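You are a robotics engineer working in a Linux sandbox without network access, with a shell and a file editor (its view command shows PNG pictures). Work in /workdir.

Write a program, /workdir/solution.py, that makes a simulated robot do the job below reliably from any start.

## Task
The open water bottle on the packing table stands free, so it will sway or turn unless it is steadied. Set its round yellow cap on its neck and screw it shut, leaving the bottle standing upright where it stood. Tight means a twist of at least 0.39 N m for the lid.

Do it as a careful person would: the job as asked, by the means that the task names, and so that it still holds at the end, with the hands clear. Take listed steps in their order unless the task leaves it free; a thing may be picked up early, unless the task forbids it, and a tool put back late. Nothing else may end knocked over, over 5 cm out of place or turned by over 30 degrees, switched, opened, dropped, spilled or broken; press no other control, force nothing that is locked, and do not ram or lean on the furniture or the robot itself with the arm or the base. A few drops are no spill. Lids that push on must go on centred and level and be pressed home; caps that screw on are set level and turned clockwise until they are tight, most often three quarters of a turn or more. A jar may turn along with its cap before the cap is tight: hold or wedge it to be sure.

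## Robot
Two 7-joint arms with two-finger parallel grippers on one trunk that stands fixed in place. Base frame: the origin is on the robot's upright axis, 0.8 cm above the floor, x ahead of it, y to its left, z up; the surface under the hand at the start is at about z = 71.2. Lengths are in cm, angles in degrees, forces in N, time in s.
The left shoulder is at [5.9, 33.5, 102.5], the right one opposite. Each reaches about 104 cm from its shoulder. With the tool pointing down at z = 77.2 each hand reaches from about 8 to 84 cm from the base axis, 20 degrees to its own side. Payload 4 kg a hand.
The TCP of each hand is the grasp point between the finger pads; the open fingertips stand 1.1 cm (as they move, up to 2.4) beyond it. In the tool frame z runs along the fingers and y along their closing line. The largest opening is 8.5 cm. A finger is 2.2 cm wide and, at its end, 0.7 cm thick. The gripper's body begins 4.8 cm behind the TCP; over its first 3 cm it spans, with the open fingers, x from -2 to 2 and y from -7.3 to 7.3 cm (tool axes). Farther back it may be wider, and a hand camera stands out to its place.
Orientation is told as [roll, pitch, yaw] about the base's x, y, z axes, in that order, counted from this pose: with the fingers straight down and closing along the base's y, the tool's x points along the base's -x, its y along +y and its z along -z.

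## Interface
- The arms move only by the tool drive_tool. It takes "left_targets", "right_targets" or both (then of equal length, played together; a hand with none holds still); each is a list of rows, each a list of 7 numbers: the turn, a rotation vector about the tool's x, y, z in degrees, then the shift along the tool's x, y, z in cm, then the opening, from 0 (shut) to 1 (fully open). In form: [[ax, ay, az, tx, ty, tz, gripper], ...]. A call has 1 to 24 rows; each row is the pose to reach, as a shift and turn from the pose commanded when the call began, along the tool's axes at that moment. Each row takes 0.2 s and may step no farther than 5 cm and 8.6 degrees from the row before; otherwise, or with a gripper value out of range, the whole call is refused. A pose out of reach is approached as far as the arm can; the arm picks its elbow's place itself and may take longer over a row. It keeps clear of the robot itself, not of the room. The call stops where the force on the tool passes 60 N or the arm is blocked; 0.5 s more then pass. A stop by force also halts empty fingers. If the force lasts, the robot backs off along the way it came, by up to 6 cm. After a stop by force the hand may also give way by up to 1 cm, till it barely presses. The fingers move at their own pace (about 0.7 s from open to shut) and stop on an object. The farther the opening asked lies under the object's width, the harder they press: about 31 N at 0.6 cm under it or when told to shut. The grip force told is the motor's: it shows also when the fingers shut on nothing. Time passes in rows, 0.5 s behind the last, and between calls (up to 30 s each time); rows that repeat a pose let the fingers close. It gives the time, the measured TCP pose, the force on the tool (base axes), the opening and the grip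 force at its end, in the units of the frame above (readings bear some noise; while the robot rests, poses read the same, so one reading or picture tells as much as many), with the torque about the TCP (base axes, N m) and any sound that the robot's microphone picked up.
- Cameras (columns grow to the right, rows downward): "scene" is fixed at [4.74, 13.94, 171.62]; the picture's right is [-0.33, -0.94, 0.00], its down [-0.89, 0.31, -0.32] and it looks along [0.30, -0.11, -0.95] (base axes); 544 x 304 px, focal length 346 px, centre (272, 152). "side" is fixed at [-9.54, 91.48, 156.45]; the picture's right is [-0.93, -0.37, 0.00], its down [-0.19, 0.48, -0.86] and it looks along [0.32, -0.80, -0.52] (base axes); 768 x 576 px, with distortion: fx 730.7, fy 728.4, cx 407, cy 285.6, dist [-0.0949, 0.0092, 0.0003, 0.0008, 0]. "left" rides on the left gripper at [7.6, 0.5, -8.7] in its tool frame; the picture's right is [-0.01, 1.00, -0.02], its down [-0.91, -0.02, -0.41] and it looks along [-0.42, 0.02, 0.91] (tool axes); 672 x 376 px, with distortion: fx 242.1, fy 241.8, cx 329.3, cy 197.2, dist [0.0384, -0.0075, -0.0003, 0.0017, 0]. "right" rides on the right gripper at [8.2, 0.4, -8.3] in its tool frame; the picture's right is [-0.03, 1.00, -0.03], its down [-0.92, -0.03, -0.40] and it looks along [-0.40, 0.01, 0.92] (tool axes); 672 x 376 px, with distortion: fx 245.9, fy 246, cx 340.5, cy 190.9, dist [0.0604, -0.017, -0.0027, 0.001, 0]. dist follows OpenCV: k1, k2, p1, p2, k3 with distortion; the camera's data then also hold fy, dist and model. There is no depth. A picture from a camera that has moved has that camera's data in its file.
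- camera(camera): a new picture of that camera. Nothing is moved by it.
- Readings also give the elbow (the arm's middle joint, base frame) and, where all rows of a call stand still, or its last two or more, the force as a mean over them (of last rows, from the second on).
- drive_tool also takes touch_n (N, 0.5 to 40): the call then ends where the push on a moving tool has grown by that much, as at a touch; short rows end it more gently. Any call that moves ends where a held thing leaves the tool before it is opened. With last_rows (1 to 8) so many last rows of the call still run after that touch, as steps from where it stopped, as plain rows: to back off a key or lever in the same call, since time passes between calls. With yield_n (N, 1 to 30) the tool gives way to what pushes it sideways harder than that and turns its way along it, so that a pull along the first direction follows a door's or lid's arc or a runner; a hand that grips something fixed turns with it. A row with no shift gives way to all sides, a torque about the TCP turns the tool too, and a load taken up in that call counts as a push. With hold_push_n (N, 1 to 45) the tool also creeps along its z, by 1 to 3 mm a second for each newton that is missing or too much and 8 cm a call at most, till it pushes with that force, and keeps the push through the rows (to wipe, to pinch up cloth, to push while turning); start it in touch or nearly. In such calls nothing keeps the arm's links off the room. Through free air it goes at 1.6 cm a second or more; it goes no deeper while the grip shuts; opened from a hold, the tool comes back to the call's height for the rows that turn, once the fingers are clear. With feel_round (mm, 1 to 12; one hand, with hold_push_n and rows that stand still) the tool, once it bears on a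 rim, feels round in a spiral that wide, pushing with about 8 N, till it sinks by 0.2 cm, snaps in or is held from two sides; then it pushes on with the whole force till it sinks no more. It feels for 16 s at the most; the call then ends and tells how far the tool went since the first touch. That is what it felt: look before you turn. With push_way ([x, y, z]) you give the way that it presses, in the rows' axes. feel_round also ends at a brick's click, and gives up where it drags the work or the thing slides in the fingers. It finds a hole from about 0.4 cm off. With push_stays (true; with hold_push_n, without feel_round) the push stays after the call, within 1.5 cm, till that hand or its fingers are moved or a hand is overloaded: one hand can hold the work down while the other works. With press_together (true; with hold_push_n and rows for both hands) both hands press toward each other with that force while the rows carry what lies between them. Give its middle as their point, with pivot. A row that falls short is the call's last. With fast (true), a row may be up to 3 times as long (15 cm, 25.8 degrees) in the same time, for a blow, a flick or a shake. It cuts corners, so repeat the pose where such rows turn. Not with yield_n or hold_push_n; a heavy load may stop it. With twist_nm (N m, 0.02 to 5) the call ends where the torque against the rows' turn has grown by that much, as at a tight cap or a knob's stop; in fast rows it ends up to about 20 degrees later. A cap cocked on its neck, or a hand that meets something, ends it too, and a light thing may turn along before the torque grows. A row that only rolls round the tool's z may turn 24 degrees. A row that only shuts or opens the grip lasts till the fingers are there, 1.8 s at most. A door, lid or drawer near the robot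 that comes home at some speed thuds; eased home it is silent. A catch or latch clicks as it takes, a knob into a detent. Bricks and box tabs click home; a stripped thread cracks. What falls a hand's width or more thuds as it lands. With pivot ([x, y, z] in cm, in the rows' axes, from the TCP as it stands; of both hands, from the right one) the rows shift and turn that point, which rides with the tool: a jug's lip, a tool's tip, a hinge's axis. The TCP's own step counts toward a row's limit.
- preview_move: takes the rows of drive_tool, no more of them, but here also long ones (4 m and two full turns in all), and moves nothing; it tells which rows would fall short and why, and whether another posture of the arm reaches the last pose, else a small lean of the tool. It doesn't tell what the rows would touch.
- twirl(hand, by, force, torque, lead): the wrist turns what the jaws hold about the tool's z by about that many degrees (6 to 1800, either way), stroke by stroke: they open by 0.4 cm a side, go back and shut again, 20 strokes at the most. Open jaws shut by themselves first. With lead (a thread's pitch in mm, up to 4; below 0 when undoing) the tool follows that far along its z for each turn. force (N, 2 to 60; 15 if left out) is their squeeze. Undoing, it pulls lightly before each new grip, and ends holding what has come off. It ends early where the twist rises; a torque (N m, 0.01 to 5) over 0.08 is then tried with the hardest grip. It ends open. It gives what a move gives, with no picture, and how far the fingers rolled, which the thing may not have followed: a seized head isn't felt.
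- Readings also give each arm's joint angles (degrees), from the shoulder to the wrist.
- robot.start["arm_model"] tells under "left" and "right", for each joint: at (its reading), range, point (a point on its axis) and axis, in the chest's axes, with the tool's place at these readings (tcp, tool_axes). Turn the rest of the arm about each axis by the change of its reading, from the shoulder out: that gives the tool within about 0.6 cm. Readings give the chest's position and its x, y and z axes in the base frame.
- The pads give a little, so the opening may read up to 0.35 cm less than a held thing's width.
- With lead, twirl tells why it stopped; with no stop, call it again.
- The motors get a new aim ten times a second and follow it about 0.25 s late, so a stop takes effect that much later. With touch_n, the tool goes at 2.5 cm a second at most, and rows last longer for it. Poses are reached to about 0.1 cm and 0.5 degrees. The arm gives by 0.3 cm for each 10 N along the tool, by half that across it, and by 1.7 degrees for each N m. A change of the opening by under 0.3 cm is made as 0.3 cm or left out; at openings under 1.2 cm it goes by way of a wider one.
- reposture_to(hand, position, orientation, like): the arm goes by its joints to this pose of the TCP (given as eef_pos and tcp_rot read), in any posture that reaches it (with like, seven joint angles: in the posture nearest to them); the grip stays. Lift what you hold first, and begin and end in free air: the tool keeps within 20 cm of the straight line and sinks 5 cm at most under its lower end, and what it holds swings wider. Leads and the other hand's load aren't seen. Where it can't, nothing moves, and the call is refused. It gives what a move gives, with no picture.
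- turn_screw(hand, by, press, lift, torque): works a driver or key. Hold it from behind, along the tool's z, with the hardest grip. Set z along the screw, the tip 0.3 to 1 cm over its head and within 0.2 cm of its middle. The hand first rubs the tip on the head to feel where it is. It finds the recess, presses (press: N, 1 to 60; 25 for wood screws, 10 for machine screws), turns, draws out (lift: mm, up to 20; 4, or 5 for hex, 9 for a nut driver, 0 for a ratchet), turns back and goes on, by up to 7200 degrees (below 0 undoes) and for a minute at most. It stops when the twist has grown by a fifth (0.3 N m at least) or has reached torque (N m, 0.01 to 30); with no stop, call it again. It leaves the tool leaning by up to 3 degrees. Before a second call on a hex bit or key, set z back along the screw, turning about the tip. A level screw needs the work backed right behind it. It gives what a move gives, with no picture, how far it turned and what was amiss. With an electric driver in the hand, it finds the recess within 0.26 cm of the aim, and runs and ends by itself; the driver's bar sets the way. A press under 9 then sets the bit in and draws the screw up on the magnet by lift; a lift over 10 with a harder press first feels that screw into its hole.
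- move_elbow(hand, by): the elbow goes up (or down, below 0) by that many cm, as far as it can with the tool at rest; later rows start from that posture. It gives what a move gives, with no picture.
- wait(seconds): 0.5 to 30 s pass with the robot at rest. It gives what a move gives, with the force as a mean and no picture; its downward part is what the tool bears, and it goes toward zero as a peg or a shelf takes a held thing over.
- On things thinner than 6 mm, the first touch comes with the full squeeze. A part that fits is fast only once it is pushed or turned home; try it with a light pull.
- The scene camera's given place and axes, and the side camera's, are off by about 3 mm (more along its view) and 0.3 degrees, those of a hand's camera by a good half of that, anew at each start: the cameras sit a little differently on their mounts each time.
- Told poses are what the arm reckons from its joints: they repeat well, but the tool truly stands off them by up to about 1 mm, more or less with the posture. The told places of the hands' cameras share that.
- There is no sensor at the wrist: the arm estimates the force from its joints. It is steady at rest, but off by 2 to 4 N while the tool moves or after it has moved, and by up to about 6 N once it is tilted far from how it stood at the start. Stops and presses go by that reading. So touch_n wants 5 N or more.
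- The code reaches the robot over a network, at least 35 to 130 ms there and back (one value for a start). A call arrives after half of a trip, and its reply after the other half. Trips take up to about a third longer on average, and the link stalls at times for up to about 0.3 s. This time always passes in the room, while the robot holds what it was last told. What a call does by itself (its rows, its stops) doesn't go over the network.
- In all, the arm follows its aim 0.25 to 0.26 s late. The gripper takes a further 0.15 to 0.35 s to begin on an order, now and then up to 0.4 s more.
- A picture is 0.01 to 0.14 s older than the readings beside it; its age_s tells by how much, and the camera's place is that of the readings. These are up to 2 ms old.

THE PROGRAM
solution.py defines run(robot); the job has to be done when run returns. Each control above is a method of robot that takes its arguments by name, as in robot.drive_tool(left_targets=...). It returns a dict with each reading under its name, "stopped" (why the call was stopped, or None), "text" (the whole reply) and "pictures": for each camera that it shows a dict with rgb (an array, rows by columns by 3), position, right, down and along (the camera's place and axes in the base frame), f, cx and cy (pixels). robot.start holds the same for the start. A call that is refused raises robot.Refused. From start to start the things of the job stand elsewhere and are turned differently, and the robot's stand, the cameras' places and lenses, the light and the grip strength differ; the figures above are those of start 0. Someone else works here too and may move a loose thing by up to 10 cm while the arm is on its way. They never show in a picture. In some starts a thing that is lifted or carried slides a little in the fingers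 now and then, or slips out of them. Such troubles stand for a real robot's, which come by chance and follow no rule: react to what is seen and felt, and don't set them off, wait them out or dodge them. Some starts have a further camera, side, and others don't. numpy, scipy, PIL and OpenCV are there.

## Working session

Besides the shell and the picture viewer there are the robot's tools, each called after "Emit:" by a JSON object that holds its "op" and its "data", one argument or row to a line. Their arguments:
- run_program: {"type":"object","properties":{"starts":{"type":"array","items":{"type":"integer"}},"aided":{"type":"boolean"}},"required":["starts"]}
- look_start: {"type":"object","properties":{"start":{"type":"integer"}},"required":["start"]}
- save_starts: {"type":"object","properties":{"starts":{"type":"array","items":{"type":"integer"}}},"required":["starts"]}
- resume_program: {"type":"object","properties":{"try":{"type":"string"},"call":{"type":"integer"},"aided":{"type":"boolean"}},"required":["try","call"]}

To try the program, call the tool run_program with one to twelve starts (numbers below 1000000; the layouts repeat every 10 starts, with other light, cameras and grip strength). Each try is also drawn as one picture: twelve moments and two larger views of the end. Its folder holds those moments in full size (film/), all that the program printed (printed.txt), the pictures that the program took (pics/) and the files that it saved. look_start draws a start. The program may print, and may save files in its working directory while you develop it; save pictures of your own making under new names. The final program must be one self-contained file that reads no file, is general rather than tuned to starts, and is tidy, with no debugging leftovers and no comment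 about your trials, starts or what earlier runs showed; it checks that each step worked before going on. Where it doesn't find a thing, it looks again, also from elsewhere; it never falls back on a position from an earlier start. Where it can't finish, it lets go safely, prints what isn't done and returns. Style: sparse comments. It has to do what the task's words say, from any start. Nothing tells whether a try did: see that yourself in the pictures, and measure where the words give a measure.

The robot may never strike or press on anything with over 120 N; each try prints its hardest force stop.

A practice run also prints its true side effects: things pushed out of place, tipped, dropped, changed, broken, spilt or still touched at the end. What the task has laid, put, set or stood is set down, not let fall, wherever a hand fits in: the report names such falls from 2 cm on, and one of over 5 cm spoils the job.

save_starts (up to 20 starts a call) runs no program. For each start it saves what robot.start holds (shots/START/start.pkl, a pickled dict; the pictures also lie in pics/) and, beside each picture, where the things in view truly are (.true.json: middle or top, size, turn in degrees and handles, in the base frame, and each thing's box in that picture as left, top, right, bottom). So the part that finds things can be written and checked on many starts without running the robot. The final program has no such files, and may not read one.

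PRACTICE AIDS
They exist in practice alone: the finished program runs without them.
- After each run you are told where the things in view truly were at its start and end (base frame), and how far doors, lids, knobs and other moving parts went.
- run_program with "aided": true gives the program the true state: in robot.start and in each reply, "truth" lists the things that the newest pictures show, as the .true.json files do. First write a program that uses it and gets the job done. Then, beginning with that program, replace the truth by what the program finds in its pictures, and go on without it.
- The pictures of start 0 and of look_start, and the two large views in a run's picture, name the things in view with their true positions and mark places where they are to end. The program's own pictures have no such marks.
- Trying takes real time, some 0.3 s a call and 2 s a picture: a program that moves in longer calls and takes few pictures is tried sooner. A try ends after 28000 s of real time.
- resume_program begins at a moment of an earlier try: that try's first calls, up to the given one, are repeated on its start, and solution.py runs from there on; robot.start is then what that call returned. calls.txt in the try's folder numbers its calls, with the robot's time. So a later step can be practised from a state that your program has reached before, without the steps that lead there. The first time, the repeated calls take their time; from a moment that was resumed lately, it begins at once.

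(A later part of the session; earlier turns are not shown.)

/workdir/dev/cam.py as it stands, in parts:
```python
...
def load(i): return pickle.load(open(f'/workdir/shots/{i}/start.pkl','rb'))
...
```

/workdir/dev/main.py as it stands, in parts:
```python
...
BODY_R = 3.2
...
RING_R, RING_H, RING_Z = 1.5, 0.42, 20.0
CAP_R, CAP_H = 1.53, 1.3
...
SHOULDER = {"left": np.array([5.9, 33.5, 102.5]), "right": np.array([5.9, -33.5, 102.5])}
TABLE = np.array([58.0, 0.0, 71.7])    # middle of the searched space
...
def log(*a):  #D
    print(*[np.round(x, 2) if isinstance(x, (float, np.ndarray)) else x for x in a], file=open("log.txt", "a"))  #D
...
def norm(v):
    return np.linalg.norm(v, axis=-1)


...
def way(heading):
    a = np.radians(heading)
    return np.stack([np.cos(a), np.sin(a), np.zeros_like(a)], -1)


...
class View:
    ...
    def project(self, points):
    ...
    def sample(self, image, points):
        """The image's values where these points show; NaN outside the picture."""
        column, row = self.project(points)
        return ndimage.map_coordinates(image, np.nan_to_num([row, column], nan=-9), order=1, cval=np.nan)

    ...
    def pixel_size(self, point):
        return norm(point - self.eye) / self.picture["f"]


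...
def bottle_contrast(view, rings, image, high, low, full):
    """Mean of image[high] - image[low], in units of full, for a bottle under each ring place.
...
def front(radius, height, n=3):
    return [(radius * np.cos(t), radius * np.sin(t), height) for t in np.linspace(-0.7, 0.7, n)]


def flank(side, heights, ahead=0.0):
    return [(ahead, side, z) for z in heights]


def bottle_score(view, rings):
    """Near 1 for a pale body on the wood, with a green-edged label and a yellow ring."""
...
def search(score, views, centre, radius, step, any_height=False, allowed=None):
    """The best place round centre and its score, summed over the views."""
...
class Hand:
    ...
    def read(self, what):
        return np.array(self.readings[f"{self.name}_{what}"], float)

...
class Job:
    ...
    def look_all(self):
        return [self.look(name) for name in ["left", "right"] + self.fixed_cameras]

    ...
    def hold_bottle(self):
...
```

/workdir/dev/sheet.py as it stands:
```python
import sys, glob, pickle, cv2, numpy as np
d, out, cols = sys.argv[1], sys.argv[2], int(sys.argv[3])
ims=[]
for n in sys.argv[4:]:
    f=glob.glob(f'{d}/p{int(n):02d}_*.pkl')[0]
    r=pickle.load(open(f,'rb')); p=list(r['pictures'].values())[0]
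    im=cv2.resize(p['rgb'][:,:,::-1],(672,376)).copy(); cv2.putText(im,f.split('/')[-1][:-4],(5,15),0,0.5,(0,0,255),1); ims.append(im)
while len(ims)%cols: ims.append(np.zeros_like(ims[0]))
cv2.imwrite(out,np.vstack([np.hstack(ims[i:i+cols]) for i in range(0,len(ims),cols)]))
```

```bash
cd /workdir && sed -n 420,900p dev/main.py
```

```text
        return [self.look(name) for name in ["left", "right"] + self.fixed_cameras]

    def get_ready(self):
        self.right.take_posture([50, -20, 112], attitude(35, 35), [5, 0, 0, 105, -25, 45, 45], [(42, -18), (36, -28)])
        # With its camera on top, the level left hand needs its wrist bent the other way.
        self.left.take_posture([42, 46, 113], attitude(-78, 68), [-54, 32, 0, 87, 117, -106, -42], [(40, 35), (36, 45)])

    # The bottle

    def hold_heading(self):
        return azimuth(self.ring - SHOULDER["left"]) - 42

    def hold_place(self, heading, back):
        return self.ring + Z * (HOLD_Z - RING_Z) - back * way(heading)

    def find_bottle(self, views):
        """Ends with the left hand high behind the bottle, having confirmed it from there."""
        def allowed(rings):
            far = norm((rings - SHOULDER["left"])[:, :2])
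            fresh = [norm((rings - place)[:, :2]) > 4 for place in ruled_out]
            return np.all([far > 20, far < 95, rings[:, 1] > -25, *fresh], 0)

        views, ruled_out = views + self.look_all(), []
        for _ in range(6):
            self.ring, total = search(bottle_score, views, TABLE + RING_Z * Z, 43, 0.8, True, allowed)
            heading = self.hold_heading()
            self.left.move(self.hold_place(heading, 22) + 24 * Z, attitude(heading, 76), within=3)
            views.append(self.look("left"))
            ring, score = search(bottle_score, views[-1:], self.ring, 12, 0.5)
            log("find_bottle", self.ring, total, ring, score)  #D
            if score > 0.62 and norm(ring - self.ring) < 3:
                self.ring = ring
                return
            ruled_out.append(self.ring)
            views = views[-1:] if score > 0.7 else views + [self.look(name) for name in self.fixed_cameras]
        raise Failed("the bottle wasn't found")

    def approach_bottle(self):
        """Bring the open left hand round the bottle; False if it is no longer where it was."""
        heading = self.hold_heading()
        axes = attitude(heading, 90)
        for back in (17, 10, 5):
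            self.left.move(self.hold_place(heading, back), axes)
            if back > 10:
                self.readings.update(self.robot.move_elbow(hand="left", by=20))
            view = self.look("left")
            ring, score = search(bottle_score, [view], self.ring, 2.5, 0.5, True)
            ring = fit_bottle(view, ring)
            log("approach", back, ring, score)  #D
            if score < 0.55 or norm(ring - self.ring) > 0.2 * back:
                self.left.move(self.hold_place(heading, 20), axes, within=4)
                self.left.move(self.left.pos + 24 * Z, attitude(heading, 76), within=3)
                return False
            self.ring = ring
        self.left.move(self.hold_place(heading, 4), axes)
        self.left.move(self.hold_place(heading, 0), axes, step=1, within=0.15)
        return True

    def hold_bottle(self):
        views = [self.look("left")]
        self.left.move((32, 50, 108), attitude(-58, 78))
        for _ in range(4):
            self.find_bottle(views)
            views = []
            if not self.approach_bottle():
                continue
            # Closed in one go: in small steps the fingers hunt on the soft wall.
            self.left.grip(7.0)
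            self.left.grip(HOLD_OPENING)
            if self.left.read("opening") > HOLD_OPENING + 0.08:
                return
            self.release_bottle()
            self.left.move(self.left.pos + 24 * Z, within=3)
        raise Failed("the bottle couldn't be held")

    def release_bottle(self):
        if self.left.asked < 8.5:
            self.left.grip(8.5)
            self.left.move(self.left.pos - 12 * self.left.axes[:, 2] + 3 * Z, step=1.5, within=2)

    # Fetching the cap

    def turn_heading(self):
        return azimuth(self.ring - SHOULDER["right"])

    def swing(self, lean):
        """How far to either side of turn_heading the right hand reaches on the neck."""
        def reached(turn):
            return reaches(*cap_grasp(self.ring + 3 * Z, self.turn_heading() + turn, lean))

        return max(filter(reached, range(10, 36, 5)), default=0) if reached(0) else 0

    def clearance(self, pos, axes):
        """Gap between the right hand at this pose and the bottle or the left hand."""
        balls, others = pos + HAND[:, :3] @ axes.T, self.left.pos + HAND[:, :3] @ self.left.axes.T
        offsets = balls - self.ring
        offsets[:, 2] = np.maximum(offsets[:, 2] + 1.5, 0)
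        return min((norm(offsets) - BODY_R - HAND[:, 3]).min(),
                   (norm(balls[:, None] - others) - HAND[:, 3] - HAND[:, 3:]).min())

    def plan_grasp(self, cap):
        """Choose a grasp that is clear of the bottle and reaches both cap and neck; returns its heading."""
        # A fallen cap may lie by other things: leaning keeps the hand's bulk back from them.
        best_lean = 24 if self.picks else 0
        straight, plans = azimuth(cap - SHOULDER["right"]), []
        for lean in range(0, 60, 2):
            swing = self.swing(lean)
            for turn in range(-100, 101, 10):
                pos, axes = cap_grasp(cap, straight + turn, lean)
                if swing and reaches(pos + 2.5 * Z, axes):
                    gap = min(self.clearance(pos + up * Z, axes) for up in (0, 4, 8, 12, 16))
                    merit = min(gap, 2.5) - 0.005 * abs(turn) - 0.03 * abs(lean - best_lean) + 0.3 * np.log(swing)
                    plans.append((merit, gap, straight + turn, lean))
        if not plans or max(plans)[1] < 0:
            raise Failed("the cap lies where the hand can't take it")
        log("plan", np.array(max(plans)), straight)  #D
        heading, self.lean = max(plans)[2:]

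        def room(sides):
            return min(1.5, *[self.clearance(*pose) for pose in self.viewpoints(cap, heading, sides)])

        self.sides = max([(4, -4), (0, 4), (0, -4), (3, 6), (-3, -6)], key=room)
        log("NOTE sides", self.sides, room(self.sides))  #D
        return heading

    def find_cap(self):
        def allowed(caps):
            return norm((caps - self.ring)[:, :2]) > BODY_R + 1

        middle = np.array([TABLE[0], TABLE[1], self.ring[2] - RING_Z + CAP_H / 2])
        away = max(norm((self.ring - SHOULDER["right"])[:2]) - 8, 48)
        for turn in (None, -25, -8, -42, 5):
            if turn:
                heading = max(self.turn_heading() + turn, 0)
                lookout = SHOULDER["right"] + away * way(heading) + 6 * Z
                self.right.move(*within_reach(lookout, attitude(heading, 25)), within=3)
            cap, score = search(cap_score, self.look_all(), middle, 48, 0.6, allowed=allowed)
            log("find_cap", cap, score)  #D
            if score > 0.55:
                return cap
        raise Failed("the cap wasn't found")

    def sight_cap(self, cap, tolerance):
        """A new view of the cap and its place in it; it has to be within tolerance of cap."""
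        view = self.look("right")
        place, score = search(cap_score, [view], cap, tolerance, 0.4)
        if score > 0.3:
            place, _ = fit_cap(view, place)
        log("sight", place, score, norm(place - cap))  #D
        if not (score > 0.3 and norm(place - cap) < tolerance):
            raise Retry("the cap isn't where it was")
        return view, place

    def viewpoints(self, target, heading, sides):
        """Cap and neck are seen from the same offsets, so the camera's errors cancel between them."""
        spots = [target + 4 * Z - 5 * way(heading) + side * way(heading - 90) for side in sides]
        return [within_reach(*cap_grasp(spot, heading, self.lean)) for spot in spots]

    def rise(self):
        """Take the right hand up to where it passes over the bottle."""
        pos = self.right.pos
        pos[2] = max(pos[2], self.ring[2] + 7)
        self.right.move(*within_reach(pos, self.right.axes), within=1.5)

    def holds_cap(self):
        return CARRY_OPENING + 0.1 < self.right.read("opening") < 2 * CAP_R + 0.4

    def check_cap_held(self):
        if not self.holds_cap():
            raise Retry("the cap isn't in the fingers")

    def locate_cap(self, cap, heading):
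        """Ends with the right hand just over the cap; returns two sightings of it."""
        right = self.right
        right.move(*within_reach(*cap_grasp(cap + 26 * Z, heading, self.lean)), within=1.5)
        _, cap = self.sight_cap(cap, 2.5)
        sightings = []
        for pose in self.viewpoints(cap, heading, self.sides):
            right.move(*pose)
            sightings.append(self.sight_cap(cap, 1.5))
        cap = (sightings[0][1] + sightings[1][1]) / 2
        right.move(*cap_grasp(cap + 3 * Z, heading, self.lean))
        self.sight_cap(cap, 0.6)
        return sightings

    def pick_cap(self, cap, heading):
        right, sightings = self.right, self.locate_cap(cap, heading)
        cap = np.mean([place for _, place in sightings], 0)
        pos, axes = cap_grasp(cap, heading, self.lean)
        right.move(pos + Z, axes, within=0.15)
        if not right.lower(pos - 1.5 * Z, axes) or right.pos[2] > pos[2] + 0.6:
            raise Retry("the fingers didn't meet the table beside the cap")
        height = cap[2] + right.pos[2] + GRASP_OVER_TOUCH - pos[2]
        log("sees_higher", cap[2] - height, "spread", (sightings[0][0].at_height(sightings[0][1], height) - sightings[1][0].at_height(sightings[1][1], height)) @ axes)  #D
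        if not self.picks and abs(height - cap[2]) < 0.55:
            self.ring[2] += height - cap[2]
        self.picks += 1
        cap = np.mean([view.at_height(place, height) for view, place in sightings], 0)
        pos, _ = cap_grasp(cap, heading, self.lean)
        right.move(pos, axes, within=0.12)
        view, before = self.sight_cap(cap, 0.6)
        self.upturned = is_upturned(view, before)
        right.grip(CARRY_OPENING)
        self.check_cap_held()
        view, after = self.sight_cap(before, 1.2)
        self.taken_at = pos, axes
        self.in_hand = (cap + after - before - right.pos) @ right.axes
        self.in_view = (range_cap(view, after) - right.pos) @ right.axes
        log("NOTE in_hand", self.in_hand, self.in_view)  #D
        right.move(pos + 2 * Z, axes, step=1)
        self.rise()
        self.check_cap_held()

    # Closing the bottle

    def view_neck(self, share):
        """The heading for setting the cap on, this share of the swing round, and two views from it."""
        heading, views = self.turn_heading() - share * self.swing(self.lean), []
        for pose in self.viewpoints(self.ring, heading, self.sides):
            self.right.move(*pose)
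            views.append(self.look("right"))
        return heading, views

    def locate_neck(self, views):
        """The ring's place as the right camera sees it, or None."""
        (first, second), contrasts = zip(*[fit_ring(view, self.ring) for view in views])
        log("ring", (first + second) / 2, (first - second) @ self.right.axes, np.array(contrasts))  #D
        return (first + second) / 2 if norm(first - second) < 0.6 and min(contrasts) > 0.15 else None

    def slide(self):
        """How far the cap has moved in the fingers."""
        was = self.right.pos + self.right.axes @ self.in_view
        view, cap = self.sight_cap(was, 2)
        shift, sight = range_cap(view, cap) - was, unit(was - view.eye)
        log("held", shift)  #D
        # A small change of its seeming size comes from the light.
        return shift - sight * np.clip(shift @ sight, -0.2, 0.2)

    def lower_onto_neck(self, pos, axes):
        """Lower the held cap toward its seated pose, feeling round if it meets the rim; True if it sank."""
        right = self.right
        right.move(pos + 2 * Z, axes)
        right.move(pos + (RIM_OVER_SEAT + 0.5) * Z, axes, within=0.08)
        if not (self.holds_cap() and right.lower(pos - 0.8 * Z, axes)):
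            return False
        log("seat", right.pos - pos, right.read("ft_force"))  #D
        if right.pos[2] - pos[2] > RIM_OVER_SEAT / 2:
            self.look("right")  #D
            right.drive([(right.pos, right.axes)] * 2, hold_push_n=8, feel_round=5, push_way=(-Z @ axes).tolist())
            log("felt", right.pos - pos, right.read("ft_force"), self.readings["stopped"])  #D
        self.look("right")  #D
        return self.holds_cap() and right.pos[2] - pos[2] < RIM_OVER_SEAT / 2

    def seat_upturned_cap(self, seat, pos, axes):
        """Rest the cap on the bottle's mouth, take it again with a level hand and roll it over."""
        right = self.right
        aside = np.interp(norm((seat - SHOULDER["right"])[:2]), (45, 70, 92), (68, 42, 30))    # for the wrist's range
        heading = self.turn_heading() + aside
        level, half, rolled = attitude(heading, 90) @ Rotation.from_rotvec(np.outer((0, 90, 180), Z), True).as_matrix()
        beside = seat - 1.5 * way(heading)
        over, clear = beside + 5 * Z, beside + 14 * Z - 6 * way(heading)
        levelling = [(pos + 5 * Z, axes), (over, attitude(heading - 0.4 * aside, 55)), (over, level)]
        rolling = [(over, level), (clear, level), (clear, half), (clear, rolled), (over, rolled)]

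        right.move(pos + 2 * Z, axes, within=0.1)
        if not (right.lower(pos, axes) and self.holds_cap()):
            raise Retry("the cap didn't come to rest on the bottle's mouth")
        right.grip(5.5)
        right.follow(levelling)
        right.move(beside + (RIM_OVER_SEAT - 0.25) * Z, level, step=1, within=0.1)
        self.look("right")  #D
        right.grip(CARRY_OPENING)
        right.follow(rolling)
        seated = self.lower_onto_neck(beside + 0.25 * Z, rolled)
        if seated:
            right.grip(5.5)
        right.follow(rolling[::-1])
        stuck = self.holds_cap()
        if stuck:
            right.lower(beside, level)
        right.grip(5.5)
        right.follow(levelling[::-1])
        if not seated:
            raise (Failed if stuck else Retry)("the cap couldn't be turned over onto the neck")
        right.move(pos, axes, step=1, within=0.15)

    def seat_cap(self, seen):
        """Set the cap on the neck; returns its place there."""
        for share in (None, 0.7, 0.4, 1):
            heading, views = self.view_neck(share) if share else seen
            axes, ring = attitude(heading, self.lean), self.locate_neck(views)
            if ring is None:
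                continue
            self.right.move(*within_reach(*cap_grasp(ring + 4 * Z + 5 * way(heading - 90), heading, self.lean)))
            self.check_cap_held()
            slide = self.slide()
            if norm(slide) > 0.75:
                raise Retry("the cap slides in the fingers")
            seat = ring + SEAT_OVER_RING * Z
            pos = seat - axes @ self.in_hand - slide
            if self.upturned:
                self.seat_upturned_cap(seat, pos, axes)
            elif not self.lower_onto_neck(pos, axes):
                self.right.move(pos + 3 * Z, axes, step=0.5)
                self.check_cap_held()
                continue
            self.taken_at = None
            return seat
        raise Failed("the cap doesn't go onto the neck")

    def find_axis(self, seat):
        """Let the cap settle; seen from two headings, its sideways offsets give the axis of the turn."""
        right, ways, offsets = self.right, [], []
        right.grip(4.8)
        for angle in (0, azimuth(right.axes[:, 0]) - self.turn_heading() - self.swing(self.lean)):
            if angle:
                right.turn(seat, angle, 7)
            _, cap = self.sight_cap(seat, 1.5)
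            ways.append(right.axes[:2, 1])
            offsets.append(cap[:2] @ ways[-1] - self.in_view[1])
        axis = np.append(np.linalg.solve(ways, offsets), seat[2])
        log("axis", axis, "seat-axis", (seat - axis) @ attitude(azimuth(right.axes[:, 0]) + angle, 0), "swing", self.swing(self.lean))  #D
        return axis if norm(axis - seat) < 0.9 else seat

    def strokes(self, cap):
        """Turn the cap step by step, gripping anew as needed; yields the angle so far and the twist.

        The twist is read from the left arm's give, which is steadier than the estimated torque."""
        right, swing = self.right, self.swing(self.lean)
        total, twists = 0.0, [0.0, 0.0]
        while True:
            sunk = PITCH * min(total, 270) / 360
            right.move(*cap_grasp(cap - sunk * Z, self.turn_heading() + swing, self.lean), within=0.12)
            slack, rest = self.left.axes, 2 * swing
            right.grip(0)
            while rest > 0:
                self.check_cap_held()
                step = min(rest, 3 if max(twists[-2:]) > 0.15 else 10)
                right.turn(cap, step, 4, PITCH)
                rest, total = rest - step, total + step
                twists.append(self.left.turned_since(slack) / GIVE)
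                log("twist", total, twists[-1], right.read("torque")[2], self.left.read("torque")[2], right.read("ft_force"), self.left.read("opening"), self.left.read("finger_force"))  #D
                yield total, np.median(twists[-3:])
            right.grip(4.5)
            right.turn(cap, -2 * swing, 7)

    def screw_cap(self, cap):
        """Turn until the twist is well over what is asked, or grows no more because a grip slips."""
        peak = peak_at = free_until = 0.0
        for total, twist in self.strokes(cap):
            if peak < 0.2 or (twist < 0.1 and peak < TIGHT_NM):
                peak, free_until = twist, total
            if twist > peak + 0.03:
                peak, peak_at = twist, total
            slips = peak > TIGHT_NM + 0.06 and total - peak_at > 5
            if peak > AIM_NM or slips or total - free_until >= 30 or total > 720:
                break
        log("NOTE tight", total, peak)  #D
        if peak < TIGHT_NM:
            raise Failed(f"the twist only reached {peak:.2f} N m")

    def withdraw_right(self):
        right = self.right
        if right.asked < 5.5:
            right.grip(5.5)
        right.move(right.pos - 2 * right.axes[:, 2], step=1, within=1.5)
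        self.rise()

    def put_cap_back(self):
        if self.taken_at and self.holds_cap():
            pos, axes = self.taken_at
            self.rise()
            self.right.move(*within_reach(pos + 25 * Z, axes), within=1.5)
            self.right.move(pos + 2 * Z, axes)
            self.right.lower(pos - Z, axes)
        self.taken_at = None

    def close_bottle(self):
        self.right.asked = 5.5
        for _ in range(8):
            try:
                cap = self.find_cap()
                heading = self.plan_grasp(cap)
                neck = self.view_neck(1)
                self.pick_cap(cap, heading)
                self.screw_cap(self.find_axis(self.seat_cap(neck)))
                return
            except Retry as trouble:
                reason = trouble
                log("RETRY", trouble)  #D
                self.put_cap_back()
                self.withdraw_right()
        raise Failed(reason)

    def let_go(self):
        for step in (self.put_cap_back, self.withdraw_right, self.release_bottle):
            try:
                step()
            except (Failed, self.robot.Refused) as trouble:
                print(f"The hands may not be clear: {trouble}")

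    def check_result(self):
        view = self.look("left")
        ring, score = search(bottle_score, [view], self.ring, 2, 0.5)
        capped = bottle_contrast(view, ring[None], view.yellow, front(CAP_R, 21), front(1.4, 18.2), 0.3)[0]
        log("result", ring - self.ring, score, capped)  #D
        if score < 0.5 or capped < 0.5:
            print("Not confirmed: the bottle isn't seen standing capped in its place.")


def run(robot):
    job = Job(robot)
    try:
        job.get_ready()
        job.hold_bottle()
        job.close_bottle()
    except (Failed, robot.Refused) as trouble:
        print(f"Not done: the cap isn't screwed tight, because {trouble}.")
        if job.ring is not None:
            job.let_go()
        return
    job.let_go()
    job.check_result()
```

```bash
cd /workdir && cat dev/e10.py; cat dev/ed.py; cat dev/summ.py; ls runs | tail -30
```

```text
def run(robot):
    # harness: lay the cap back upside down, then run the real recovery; first finds are displaced on purpose
    job = Job(robot)
    job.get_ready()
    fb = job.find_bottle
    def wrong(views):
        fb(views); job.ring = job.ring + [4, -6, 0]; job.find_bottle = fb
    job.find_bottle = wrong
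    job.hold_bottle()
    right = job.right
    right.asked = 5.5
    while True:
        try:
            cap = job.find_cap(); heading = job.plan_grasp(cap); neck = job.view_neck(1)
            job.pick_cap(cap, heading); taken = job.taken_at
            seat = job.seat_cap(neck); break
        except Retry:
            job.put_cap_back(); job.withdraw_right()
    lower = job.lower_onto_neck
    def rest(pos, axes):
        right.move(pos + 2 * Z, axes); right.move(pos + 1.2 * Z, axes, within=0.08)
        return right.lower(pos, axes)
    job.lower_onto_neck = rest
    global RIM_OVER_SEAT
    keep, RIM_OVER_SEAT = RIM_OVER_SEAT, 0.5
    real = right.lower
    right.lower = lambda pos, axes: real(pos - 0.5 * Z, axes)
    job.seat_upturned_cap(seat, right.pos, right.axes)
    RIM_OVER_SEAT, job.lower_onto_neck, right.lower = keep, lower, real
    right.move(right.pos + 0.62 * Z, within=0.1)
    right.grip(CARRY_OPENING)
    job.taken_at = taken
    job.put_cap_back(); job.withdraw_right()
    log("NOTE ---- real")
    global search
    true_search = search
    search = lambda *a, **k: (np.zeros(3), 0)
    la, job.look_all = job.look_all, lambda: []
    try:
        job.find_cap()
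    except Failed as e:
        log("NOTE ---- lookouts", e)
    search, job.look_all = true_search, la
    fc = job.find_cap
    def off():
        job.find_cap = fc
        return fc() + [-3, -6, 0]
    job.find_cap = off
    try:
        job.close_bottle()
    except Failed as e:
        print(e)
    job.let_go(); job.check_result()
s=open('dev/main.py').read()
def rep(a,b):
    global s
    assert s.count(a)==1,(s.count(a),a)
    s=s.replace(a,b)
def between(a,b,new):
    global s
    i=s.index(a); j=s.index(b,i)
    s=s[:i]+new+s[j:]
def done():
    open('dev/main.py','w').write(s); open('solution.py','w').write(s); compile(s,'m','exec')
import sys,glob,re
for d in sorted(glob.glob(f'runs/{sys.argv[1]}_start*')):
    L=open(d+'/log.txt').read().splitlines()
    print('==',d[5:], open(d+'/printed.txt').read().strip(),end=' ')
    tw=[l.split() for l in L if l.startswith('twist')]
    for l in L:
        if re.match(sys.argv[2] if len(sys.argv)>2 else r'(refused|RETRY|seat|felt|held|axis|result|ring|sees|NOTE)',l): print('|',re.sub(r'\s+',' ',l.replace('NOTE ',''))[:70],end=' ')
    if tw: print('| tw',' '.join(f'{float(t[1]):.0f}:{t[2][1:]}' for t in tw if abs(float(t[2]))>0.13),'F',tw[-1][-1],end='')
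    print()
044_start109
044_start112
044_start113
044_start114
044_start115
044_start116
044_start117
044_start118
044_start119
044_start120
044_start121
044_start5
045_start102
045_start104
045_start107
045_start113
045_start114
045_start122
045_start123
045_start126
045_start128
045_start129
045_start130
045_start5
046_start10
046_start11
046_start14
046_start16
046_start17
046_start18
```

```bash
cd /workdir && cut -c1-200 runs/046_start11/log.txt | head -70; ls runs/046_start11
```

```text
    1.0 r [ 44.87  -9.99 114.02] e 0.03 o 8.5 0.1 [15, 21, -25, 65, 9, 96, 142]  
posture 6.8 right [ 50.02 -20.   111.99] [  0.7  -1.4  -4.4 104.7 -22.8  47.4  40.8] None
    8.0 l [ 48.72  24.3  113.97] e 0.07 o 8.5 0.1 [-15, 21, -42, 68, 14, 95, 156]  
posture 20.8 left [ 41.96  45.99 113.02] [ -53.6   32.3    0.5   83.   131.  -113.8  -47.1] None
pic 1 left hold_bottle [([34.2, 18.3, 82.6], -6.0, 0), ([44.7, -19.5, 72.6], 47.0, 0)]
    22.3 l [ 31.98  50.04 107.91] e 0.1 o 8.5 0.1 [-74, 33, 4, 106, 132, -109, -28]  
pic 2 left look_all [([34.2, 18.3, 82.6], -6.0, 0), ([44.7, -19.5, 72.6], 47.0, 0)]
pic 3 right look_all [([34.2, 18.3, 82.6], -6.0, 0), ([44.7, -19.5, 72.6], 47.0, 0)]
pic 4 scene look_all [([34.2, 18.3, 82.6], -6.0, 0), ([44.7, -19.5, 72.6], 47.0, 0)]
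    24.5 l [ 26.65  39.07 107.44] e 0.11 o 8.5 0.1 [-72, 25, 2, 120, 143, -105, -20]  
pic 5 left find_bottle [([34.2, 18.3, 82.6], -6.0, 0), ([44.7, -19.5, 72.6], 47.0, 0)]
find_bottle [34.27 18.4  91.9 ] 1.2688042 [34.6  18.23 91.9 ] 0.7553144
    27.1 l [34.2  28.7  83.26] e 0.15 o 8.5 0.0 [-58, 75, -8, 120, 130, -75, 6]  
pic 6 left approach_bottle [([34.2, 18.3, 82.6], -6.0, 0), ([44.7, -19.5, 72.6], 47.0, 0)]
approach 17 [35.63 10.94 92.12] 0.3881932
    28.9 l [33.43 31.63 83.44] e 0.08 o 8.5 0.0 [-60, 74, -5, 117, 133, -79, 4]  
    31.3 l [ 33.35  31.53 107.48] e 0.13 o 8.5 0.1 [-59, 23, -6, 123, 132, -96, -27]  
pic 7 left look_all [([34.2, 18.3, 82.6], -6.0, 0), ([44.7, -19.5, 72.6], 47.0, 0)]
pic 8 right look_all [([34.2, 18.3, 82.6], -6.0, 0), ([44.7, -19.5, 72.6], 47.0, 0)]
pic 9 scene look_all [([34.2, 18.3, 82.6], -6.0, 0), ([44.7, -19.5, 72.6], 47.0, 0)]
    34.3 l [ 54.39  16.22 108.07] e 0.18 o 8.5 0.0 [-29, 34, -17, 104, 108, -75, -46]  
pic 10 left find_bottle [([34.2, 18.3, 82.6], -6.0, 0)]
find_bottle [58.8  -5.33 92.4 ] 0.99086386 [58.47  1.83 92.4 ] 0.42628294
pic 11 scene find_bottle [([34.2, 18.3, 82.6], -6.0, 0)]
    36.0 l [ 53.01  20.07 107.3 ] e 0.11 o 8.5 0.1 [-33, 33, -16, 107, 110, -77, -44]  
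pic 12 left find_bottle [([34.2, 18.3, 82.6], -6.0, 0)]
find_bottle [58.53 -1.33 91.8 ] 1.1142123 [58.03  3.67 91.8 ] 0.42498177
pic 13 scene find_bottle [([34.2, 18.3, 82.6], -6.0, 0)]
    38.6 l [ 55.62   4.32 105.57] e 0.07 o 8.5 0.1 [-15, 40, -21, 96, 107, -68, -48]  
pic 14 left find_bottle [([34.2, 18.3, 82.6], -6.0, 0)]
find_bottle [ 56.67 -17.6   90.1 ] 1.2092595 [60.   -5.93 90.1 ] 0.36455703
pic 15 scene find_bottle [([34.2, 18.3, 82.6], -6.0, 0)]
    40.8 l [ 61.86   2.69 107.42] e 0.04 o 8.5 0.0 [-11, 43, -19, 85, 107, -66, -56]  
pic 16 left find_bottle [([34.2, 18.3, 82.6], -6.0, 0)]
find_bottle [ 64.13 -19.2   91.9 ] 1.4147913 [ 63.97 -29.2   91.9 ] 0.33287114
pic 17 scene find_bottle [([34.2, 18.3, 82.6], -6.0, 0)]
    43.5 l [ 53.52   7.31 107.44] e 0.06 o 8.5 0.0 [-19, 36, -21, 101, 108, -71, -48]  
pic 18 left find_bottle [([34.2, 18.3, 82.6], -6.0, 0)]
find_bottle [ 54.8  -14.67  91.9 ] 1.6434163 [58.63 -2.   91.9 ] 0.47460547
pic 19 scene find_bottle [([34.2, 18.3, 82.6], -6.0, 0)]
    46.7 l [ 64.97  -0.82 105.82] e 0.1 o 8.5 0.1 [-6, 49, -19, 77, 108, -65, -60]  
pic 20 left find_bottle [([34.2, 18.3, 82.6], -6.0, 0)]
find_bottle [ 67.07 -22.67  90.4 ] 2.0338857 [ 57.07 -16.5   90.4 ] 0.29740465
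pic 21 scene find_bottle [([34.2, 18.3, 82.6], -6.0, 0)]
calls.txt
film
film.png
log.txt
p01_left_hold_bottle.pkl
p02_left_look_all.pkl
p03_right_look_all.pkl
p04_scene_look_all.pkl
p05_left_find_bottle.pkl
p06_left_approach_bottle.pkl
p07_left_look_all.pkl
p08_right_look_all.pkl
p09_scene_look_all.pkl
p10_left_find_bottle.pkl
p11_scene_find_bottle.pkl
p12_left_find_bottle.pkl
p13_scene_find_bottle.pkl
p14_left_find_bottle.pkl
p15_scene_find_bottle.pkl
p16_left_find_bottle.pkl
p17_scene_find_bottle.pkl
p18_left_find_bottle.pkl
p19_scene_find_bottle.pkl
p20_left_find_bottle.pkl
p21_scene_find_bottle.pkl
pics
printed.txt
solution.py
```

```bash
cd /workdir && cat dev/t13.py; cat dev/t12.py; cat dev/kin.py
```

```text
import sys,glob,pickle,re; sys.path.insert(0,'dev')
from main import *
def ratio(view,cap):
    top=cap+Z*CAP_H/2; out=way(np.arange(0.,360,15))
    inner=view.sample(view.warm,top+out*np.linspace(0.2,1.0,9)[:,None,None])
    rim=view.sample(view.warm,top+out*np.linspace(1.2,1.45,4)[:,None,None]).max(0)
    return np.percentile(inner,25)/np.median(rim)
res=[]
for d in sorted(glob.glob('runs/0[34][0-9]_start*')):
    try: L=open(d+'/log.txt').read().splitlines()
    except: continue
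    for i,l in enumerate(L):
        if l.startswith('sees_higher'):
            k=[j for j in range(i,len(L)) if L[j].startswith('pic')][0]
            if not L[k+1].startswith('sight'): continue
            n=int(L[k].split()[1]); cap=np.array(L[k+1].split('[')[1].split(']')[0].split(),float)
            v=View(pickle.load(open(glob.glob(f'{d}/p{n:02d}_*')[0],'rb'))['pictures']['right'])
            res.append((round(float(ratio(v,cap)),2),d[5:],n))
res.sort(); print(len(res),res[:8],res[-3:])
import sys; sys.path.insert(0,'dev')
from kin import *
st=pickle.load(open('shots/0/start.pkl','rb')); A=Arm(st,'right')
Bs=[(37.2,-4,0),(26.2,12.2,0),(47.7,5.2,0),(34.2,18.3,0),(50.1,17.3,2),(38.2,30,10),(68.2,7.2,26),(72.1,8,24),(74.5,14.9,34),(84.5,14.9,50)]
for *B,L in Bs:
    az=np.degrees(np.arctan2(B[1]+33.5,B[0]-6)); dist=np.hypot(B[1]+33.5,B[0]-6)
    d=np.interp(dist,[45,70,92],[68,42,30])
    q=np.array([az,40,0,70,0,70,-30.]); R=att(az-20,L); Q=[]; bad=''
    for h,lean,up in ((az+0.6*d,55,4),(az+d,90,4),(az+d,90,0),(az+d,90,14)):
        T=att(h,lean); v=Rot.from_matrix(T@R.T).as_rotvec()
        for s in np.linspace(0,1,25):
            M=Rot.from_rotvec(v*s).as_matrix()@R
            q,c=A.ik(np.array([*B,94.+up])-1.5*M[:,2],M,q,0); Q.append(q); bad+='!'*int(c>.01)
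        R=T
    Q=np.array(Q); print(B,round(dist),'head',round(az+d),Q.min(0).round().astype(int),Q.max(0).round().astype(int),Q[74].round().astype(int),bad[:3])
import numpy as np, pickle
from scipy.spatial.transform import Rotation as Rot
from scipy.optimize import least_squares
R0 = np.diag([-1., 1, -1]); Z=np.array([0,0,1.])
def att(h, lean): return Rot.from_euler('yz', [lean, h-180], degrees=True).as_matrix() @ R0
def u(h): return np.array([np.cos(np.radians(h)),np.sin(np.radians(h)),0])
class Arm:
    def __init__(s, st, h):
        m=st['arm_model'][h]; s.at=np.array(m['at']); s.rng=np.array(m['range']); c=np.array(st['chest position'])
        s.P=np.array(m['point'])+c; s.A=np.array(m['axis']); s.tcp=np.array(m['tcp'])+c; s.T=np.array(m['tool_axes']).T
    def fk(s,q):
        Rs=Rot.from_rotvec(s.A*np.radians(q-s.at)[:,None]).as_matrix()
        R=np.eye(3); t=np.zeros(3)
        for i in range(7):
            if i==3: e=R@s.P[3]+t
            t=t+R@(s.P[i]-Rs[i]@s.P[i]); R=R@Rs[i]
        return R@s.tcp+t, R@s.T, e
    def ik(s,p,R,q0,q3):
        def f(q):
            a,B,_=s.fk(q); return np.r_[a-p,30*Rot.from_matrix(B@R.T).as_rotvec(),q[2]-q3]
        r=least_squares(f,q0); return r.x,r.cost
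if __name__=='__main__':
    st=pickle.load(open('shots/0/start.pkl','rb')); A=Arm(st,'left')
    Bs=[(26.2,12.2),(34.2,18.3),(38.2,30),(53.8,15.4),(50.1,17.3),(74.5,14.9),(37.2,-4),(72.1,8),(47.7,5.2),(68.2,7.2)]
    for i,B in enumerate(Bs):
        az=np.degrees(np.arctan2(B[1]-33.3,B[0]-6)); print('layout',i,B,'az',round(az),'dist',round(np.hypot(B[1]-33.3,B[0]-6)))
        for dphi in (0,-15,-30,-45):
            out=''
            for back in (14,0):
              for q3 in (0,-25):
                q,c=A.ik(np.array([*B,83.])-back*u(az+dphi),att(az+dphi,90),np.array([-40,80,q3,110,-60,70,160.]),q3)
                out+=f" | {np.round(q).astype(int).tolist()} e{A.fk(q)[2][2]:.0f}{'!' if c>.01 else ''}"
            print('  ',round(az+dphi),out)
```

```bash
cd /workdir && nproc && cat > dev/t14.py <<'E'
import sys,glob,pickle,re; sys.path.insert(0,'dev')
from main import *
from multiprocessing import Pool
def one(d):
    try: L=open(d+'/log.txt').read().splitlines()
    except: return
    ap=[l for l in L if l.startswith('approach 5')]
    if not ap: return
    ring=np.array(ap[-1].split('[')[1].split(']')[0].split(),float)
    fs=sorted(glob.glob(d+'/p0[1-5]_*hold_bottle.pkl')+glob.glob(d+'/p0[1-5]_*look_all.pkl'))
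    vs=[View(pickle.load(open(f,'rb'))['pictures'][f.split('/')[-1].split('_')[1]]) for f in fs]
    def allowed(rings):
        far = norm((rings - SHOULDER["left"])[:, :2]); return np.all([far > 20, far < 95, rings[:, 1] > -25, norm((rings-ring)[:,:2])>5], 0)
    out=[]
    for p in (1,2,3):
        sc=lambda v,r: np.maximum(bottle_score(v,r),0)**p
        f,sf=search(sc,vs,TABLE+RING_Z*Z,43,0.8,True,allowed)
        t,st=search(sc,vs,ring,1.6,0.8,True)
        out.append(round(float((st/sf)**(1/p)),2))
    return d[5:],out,[round(float(bottle_score(v,t[None])[0]),2) for v in vs]
ds={d.split('start')[1]:d for d in sorted(glob.glob('runs/03[5-9]_start*')+glob.glob('runs/04[0-5]_start*'))}
with Pool(4) as P:
    R=[r for r in P.map(one,list(ds.values())) if r]
R.sort(key=lambda r:r[1][0])
for r in R[:14]: print(r)
print(len(R),np.min([r[1] for r in R],0),np.median([r[1] for r in R],0))
E
time python dev/t14.py
```

```text
2
('040_start101', [1.07, 1.16, 1.21], [0.37, 0.71, -0.24, -0.42])
('039_start61', [1.11, 1.12, 1.19], [0.34, 0.7, -0.56, -0.31])
('044_start121', [1.26, 1.27, 1.28], [0.34, 0.65, -0.41, -0.21])
('040_start111', [1.51, 1.57, 1.41], [0.43, 0.67, -0.21, 0.3, -0.16])
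('040_start106', [1.75, 1.31, 1.2], [0.94, 0.94, 0.23, 0.5, 0.33])
('045_start128', [1.77, 1.34, 1.23], [0.9, 0.92, 0.49, 0.53, 0.24])
('039_start68', [1.78, 1.34, 1.21], [0.92, 0.94, 0.59, 0.49, 0.25])
('040_start100', [1.78, 1.65, 1.48], [0.77, 0.53, 0.09, -0.02])
('042_start17', [1.83, 1.4, 1.24], [0.88, 0.9, 0.39, 0.72, 0.44])
('039_start77', [1.9, 1.37, 1.24], [0.92, 0.93, 0.52, 0.45, 0.19])
('040_start110', [2.04, 2.15, 1.86], [0.78, 0.81, -0.13, 0.38])
('045_start114', [2.2, 2.04, 1.96], [0.85, 0.84, 0.4, -0.11])
('044_start119', [2.27, 1.93, 1.76], [0.81, 0.82, 0.34, -0.06])
('045_start130', [2.35, 2.02, 1.78], [0.74, 0.59, 0.23, 0.51, 0.5])
54 [1.07 1.12 1.19] [2.835 2.155 1.865]
real	0m50.743s
user	1m35.391s
sys	0m1.548s
```

```bash
cd /workdir && python dev/sheet.py runs/046_start11 dev/s.png 3 1 2 3 4 5 7
```

```text
(no output)
```

View /workdir/dev/s.png

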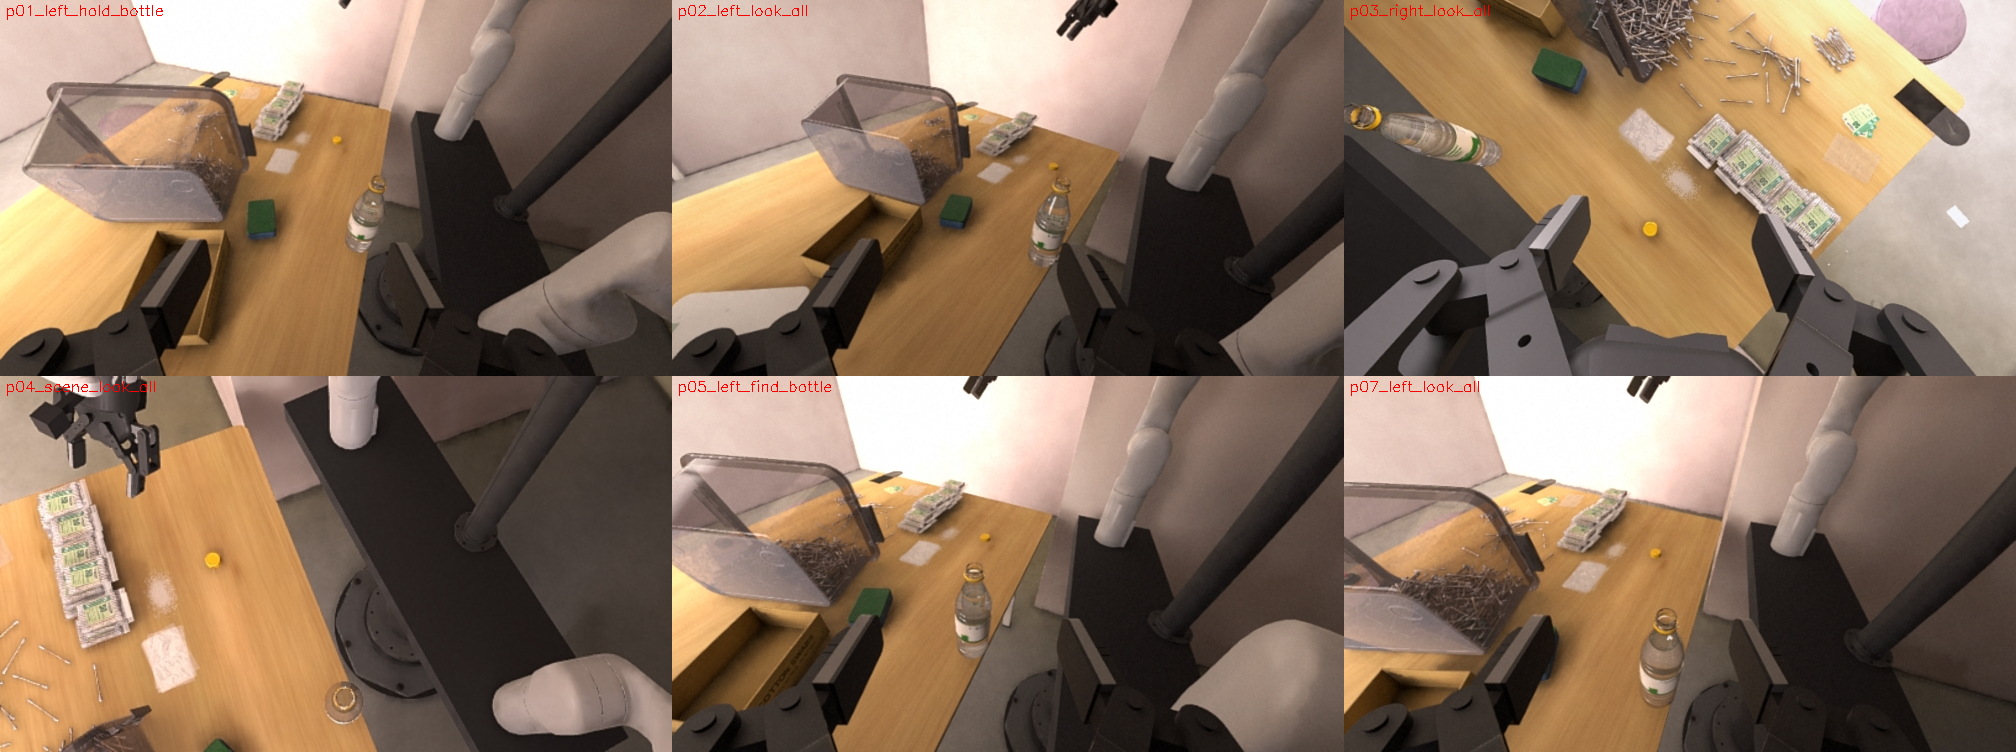

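```bash
cd /workdir && cat > dev/t15.py <<'E'
import sys,glob,pickle,re; sys.path.insert(0,'dev')
from main import *
from multiprocessing import Pool
def mk(mode):
  def score(view, rings):
    def yellower(high, low):
        return bottle_contrast(view, rings, view.yellow, high, low, 0.11)
    def side(s,heights):
        o,i=flank(s * (BODY_R + 0.7), heights), flank(s * (BODY_R - 0.7), heights)
        if mode==0: return yellower(o,i)
        if mode==1: return bottle_contrast(view, rings, view.lb, i, o, 0.15)
        if mode==2: return np.maximum(yellower(o,i),bottle_contrast(view, rings, view.lb, i, o, 0.8))
        if mode==3: return bottle_contrast(view, rings, view.mix, i, o, 0.15)
    def paler(heights):
        return np.minimum(*[side(s,heights) for s in (-1, 1)])
    band = np.minimum(*[bottle_contrast(view, rings, view.green, front(BODY_R, 6.7), front(BODY_R, z), 0.09)
                        for z in (4.5, 9.5)])
    return (0.2 * (paler((8, 9.2, 10.4)) + paler((1.5, 3.5)) + band)
            + 0.15 * yellower(front(RING_R, RING_Z), front(1.4, 18.6))
            + 0.05 * yellower(front(RING_R, RING_Z), front(-1.2, 22))
            + 0.1 * yellower(front(BODY_R, 5.3), front(BODY_R, 9.5))
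            + 0.1 * yellower(front(BODY_R + 0.7, -0.7), front(BODY_R, 1.5)))
  return score
def load(f):
    v=View(pickle.load(open(f,'rb'))['pictures'][f.split('/')[-1].split('_')[1]])
    v.lb=np.log(v.blue+12); v.mix=0.4*v.lb-v.yellow
    return v
def one(d):
    try: L=open(d+'/log.txt').read().splitlines()
    except: return
    ap=[l for l in L if l.startswith('approach 5')]
    if not ap: return
    ring=np.array(ap[-1].split('[')[1].split(']')[0].split(),float)
    fs=sorted(glob.glob(d+'/p0[1-5]_*hold_bottle.pkl')+glob.glob(d+'/p0[1-5]_*look_all.pkl'))
    vs=[load(f) for f in fs]; c=load(sorted(glob.glob(d+'/p*left_find_bottle.pkl'))[-1])
    def allowed(rings):
        far = norm((rings - SHOULDER["left"])[:, :2]); return np.all([far > 20, far < 95, rings[:, 1] > -25, norm((rings-ring)[:,:2])>5], 0)
    out=[];conf=[]
    for m in (0,1,2,3):
        sc=mk(m)
        f,sf=search(sc,vs,TABLE+RING_Z*Z,43,0.8,True,allowed)
        t,st=search(sc,vs,ring,1.6,0.8,True)
        out.append(round(float(st/sf),2))
        conf+= [round(float(search(sc,[c],ring,1.5,0.5)[1]),2), round(float(search(sc,[c],np.r_[TABLE[:2],ring[2]],43,0.8,False,allowed)[1]),2)]
    return d[5:],out,conf
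ds={d.split('start')[1]:d for d in sorted(glob.glob('runs/03[5-9]_start*')+glob.glob('runs/04[0-5]_start*'))}
with Pool(2) as P:
    R=[r for r in P.map(one,list(ds.values())) if r]
R.sort(key=lambda r:r[1][0])
for r in R[:12]: print(r)
print(len(R),np.min([r[1] for r in R],0),np.median([r[1] for r in R],0))
C=np.array([r[2] for r in R]); print(C[:,::2].min(0),C[:,1::2].max(0))
E
time python dev/t15.py
```

```text
('040_start101', [1.07, 1.93, 1.71, 1.54], [0.75, 0.46, 0.52, 0.39, 0.75, 0.46, 0.68, 0.42])
('039_start61', [1.11, 1.99, 1.77, 1.54], [0.69, 0.47, 0.56, 0.38, 0.69, 0.47, 0.71, 0.48])
('044_start121', [1.26, 1.81, 1.85, 1.89], [0.67, 0.41, 0.54, 0.37, 0.67, 0.41, 0.65, 0.42])
('040_start111', [1.51, 1.77, 2.33, 1.81], [0.73, 0.45, 0.48, 0.35, 0.73, 0.45, 0.62, 0.43])
('040_start106', [1.75, 1.44, 1.74, 1.66], [0.89, 0.46, 0.78, 0.43, 0.89, 0.46, 0.87, 0.46])
('045_start128', [1.77, 1.1, 1.74, 1.43], [0.9, 0.45, 0.89, 0.47, 0.9, 0.45, 0.92, 0.48])
('039_start68', [1.78, 1.25, 1.76, 1.55], [0.91, 0.49, 0.89, 0.5, 0.91, 0.49, 0.92, 0.5])
('040_start100', [1.78, 2.05, 2.11, 2.2], [0.97, 0.46, 0.89, 0.49, 0.97, 0.46, 0.97, 0.5])
('042_start17', [1.83, 1.17, 1.8, 1.54], [0.92, 0.57, 0.71, 0.53, 0.92, 0.57, 0.88, 0.57])
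('039_start77', [1.9, 1.42, 1.89, 1.71], [0.9, 0.48, 0.69, 0.49, 0.9, 0.48, 0.86, 0.5])
('040_start110', [2.04, 1.88, 2.36, 2.23], [0.96, 0.39, 0.9, 0.41, 0.96, 0.39, 0.96, 0.4])
('045_start114', [2.2, 1.37, 2.4, 1.85], [0.88, 0.51, 0.65, 0.47, 0.88, 0.51, 0.76, 0.5])
54 [1.07 1.09 1.71 1.32] [2.835 1.975 2.875 2.58 ]
[0.67 0.41 0.67 0.52] [0.62 0.56 0.62 0.58]
real	1m18.362s
user	2m25.870s
sys	0m2.062s
```

```bash
cd /workdir && cat > dev/t16.py <<'E'
import sys,glob,pickle,re; sys.path.insert(0,'dev')
from main import *
def ratio(view,cap):
    top=cap+Z*CAP_H/2; out=way(np.arange(0.,360,15))
    inner=view.sample(view.warm,top+out*np.linspace(0.2,1.0,9)[:,None,None])
    rim=view.sample(view.warm,top+out*np.linspace(1.2,1.45,4)[:,None,None]).max(0)
    return np.percentile(inner,25)/np.median(rim)
res=[]; crops=[]
for d in sorted(glob.glob('runs/0[34][0-9]_start*')):
    try: L=open(d+'/log.txt').read().splitlines()
    except: continue
    S=[j for j,l in enumerate(L) if l.startswith('sight')]
    for i,l in enumerate(L):
        if l.startswith('sees_higher'):
            ks=[j for j in S if j<i][-3:]+[j for j in S if j>i][:1]
            if len(ks)<4: continue
            r=[];c=[]
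            for k in ks:
                n=int(L[k-1].split()[1]); cap=np.array(L[k].split('[')[1].split(']')[0].split(),float)
                v=View(pickle.load(open(glob.glob(f'{d}/p{n:02d}_*')[0],'rb'))['pictures']['right'])
                r.append(round(float(ratio(v,cap)),2))
                x,y=v.project(cap); h=int(2.2/v.pixel_size(cap)); x,y=int(x),int(y)
                c.append(cv2.resize(v.picture['rgb'][max(y-h,0):y+h,max(x-h,0):x+h],(110,110)))
            res.append((r,d[5:],n,np.vstack(c)))
res.sort(key=lambda x:x[0][3])
for x in res[:22]: print(x[:3])
A=np.array([x[0] for x in res]); up=A[:,3]<0.65
print(len(A),up.sum(),A[up].max(0),A[~up].min(0),A[up].mean(1).max(),A[~up].mean(1).min(),A[up].max(1).max(),A[~up].max(1).min())
cv2.imwrite('dev/s.png',np.hstack([x[3] for x in res[:16]])[...,::-1])
E
python dev/t16.py
```

```text
Traceback (most recent call last):
  File "/workdir/dev/t16.py", line 19, in <module>
    n=int(L[k-1].split()[1]); cap=np.array(L[k].split('[')[1].split(']')[0].split(),float)
ValueError: invalid literal for int() with base 10: '1.55'
```

View /workdir/dev/s.png

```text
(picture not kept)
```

```bash
cd /workdir && sed -i "s/n=int(L\[k-1\].split()\[1\])/n=int([x for x in L[:k] if x.startswith('pic')][-1].split()[1])/" dev/t16.py && python dev/t16.py
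```

```text
([0.32, 0.31, 0.31, 0.29], '042_start17', 28)
([0.43, 0.45, 0.47, 0.44], '045_start102', 29)
([0.42, 0.47, 0.42, 0.48], '041_start109', 28)
([0.35, 0.38, 0.43, 0.48], '042_start5', 58)
([0.4, 0.46, 0.41, 0.48], '046_start10', 44)
([0.41, 0.43, 0.45, 0.49], '042_start9', 38)
([0.4, 0.39, 0.48, 0.49], '042_start9', 48)
([0.42, 0.46, 0.5, 0.5], '042_start5', 28)
([0.46, 0.52, 0.51, 0.53], '043_start3', 30)
([0.43, 0.44, 0.49, 0.53], '044_start5', 28)
([0.44, 0.5, 0.5, 0.55], '042_start3', 52)
([0.51, 0.51, 0.49, 0.57], '042_start14', 34)
([0.51, 0.43, 0.54, 0.58], '042_start13', 34)
([0.52, 0.59, 0.53, 0.58], '046_start16', 48)
([0.58, 0.58, 0.52, 0.59], '042_start3', 43)
([0.43, 0.52, 0.47, 0.6], '042_start7', 38)
([0.95, 0.98, 0.93, 0.71], '046_start18', 26)
([0.93, 0.95, 0.92, 0.73], '042_start10', 25)
([0.98, 0.94, 0.87, 0.79], '037_start58', 18)
([0.92, 0.91, 0.91, 0.8], '045_start123', 18)
([0.96, 0.95, 0.96, 0.82], '044_start116', 18)
([0.94, 0.96, 0.95, 0.84], '040_start106', 18)
129 16 [0.58 0.59 0.54 0.6 ] [0.89 0.86 0.86 0.71] 0.5675 0.8825 0.6 0.91
```

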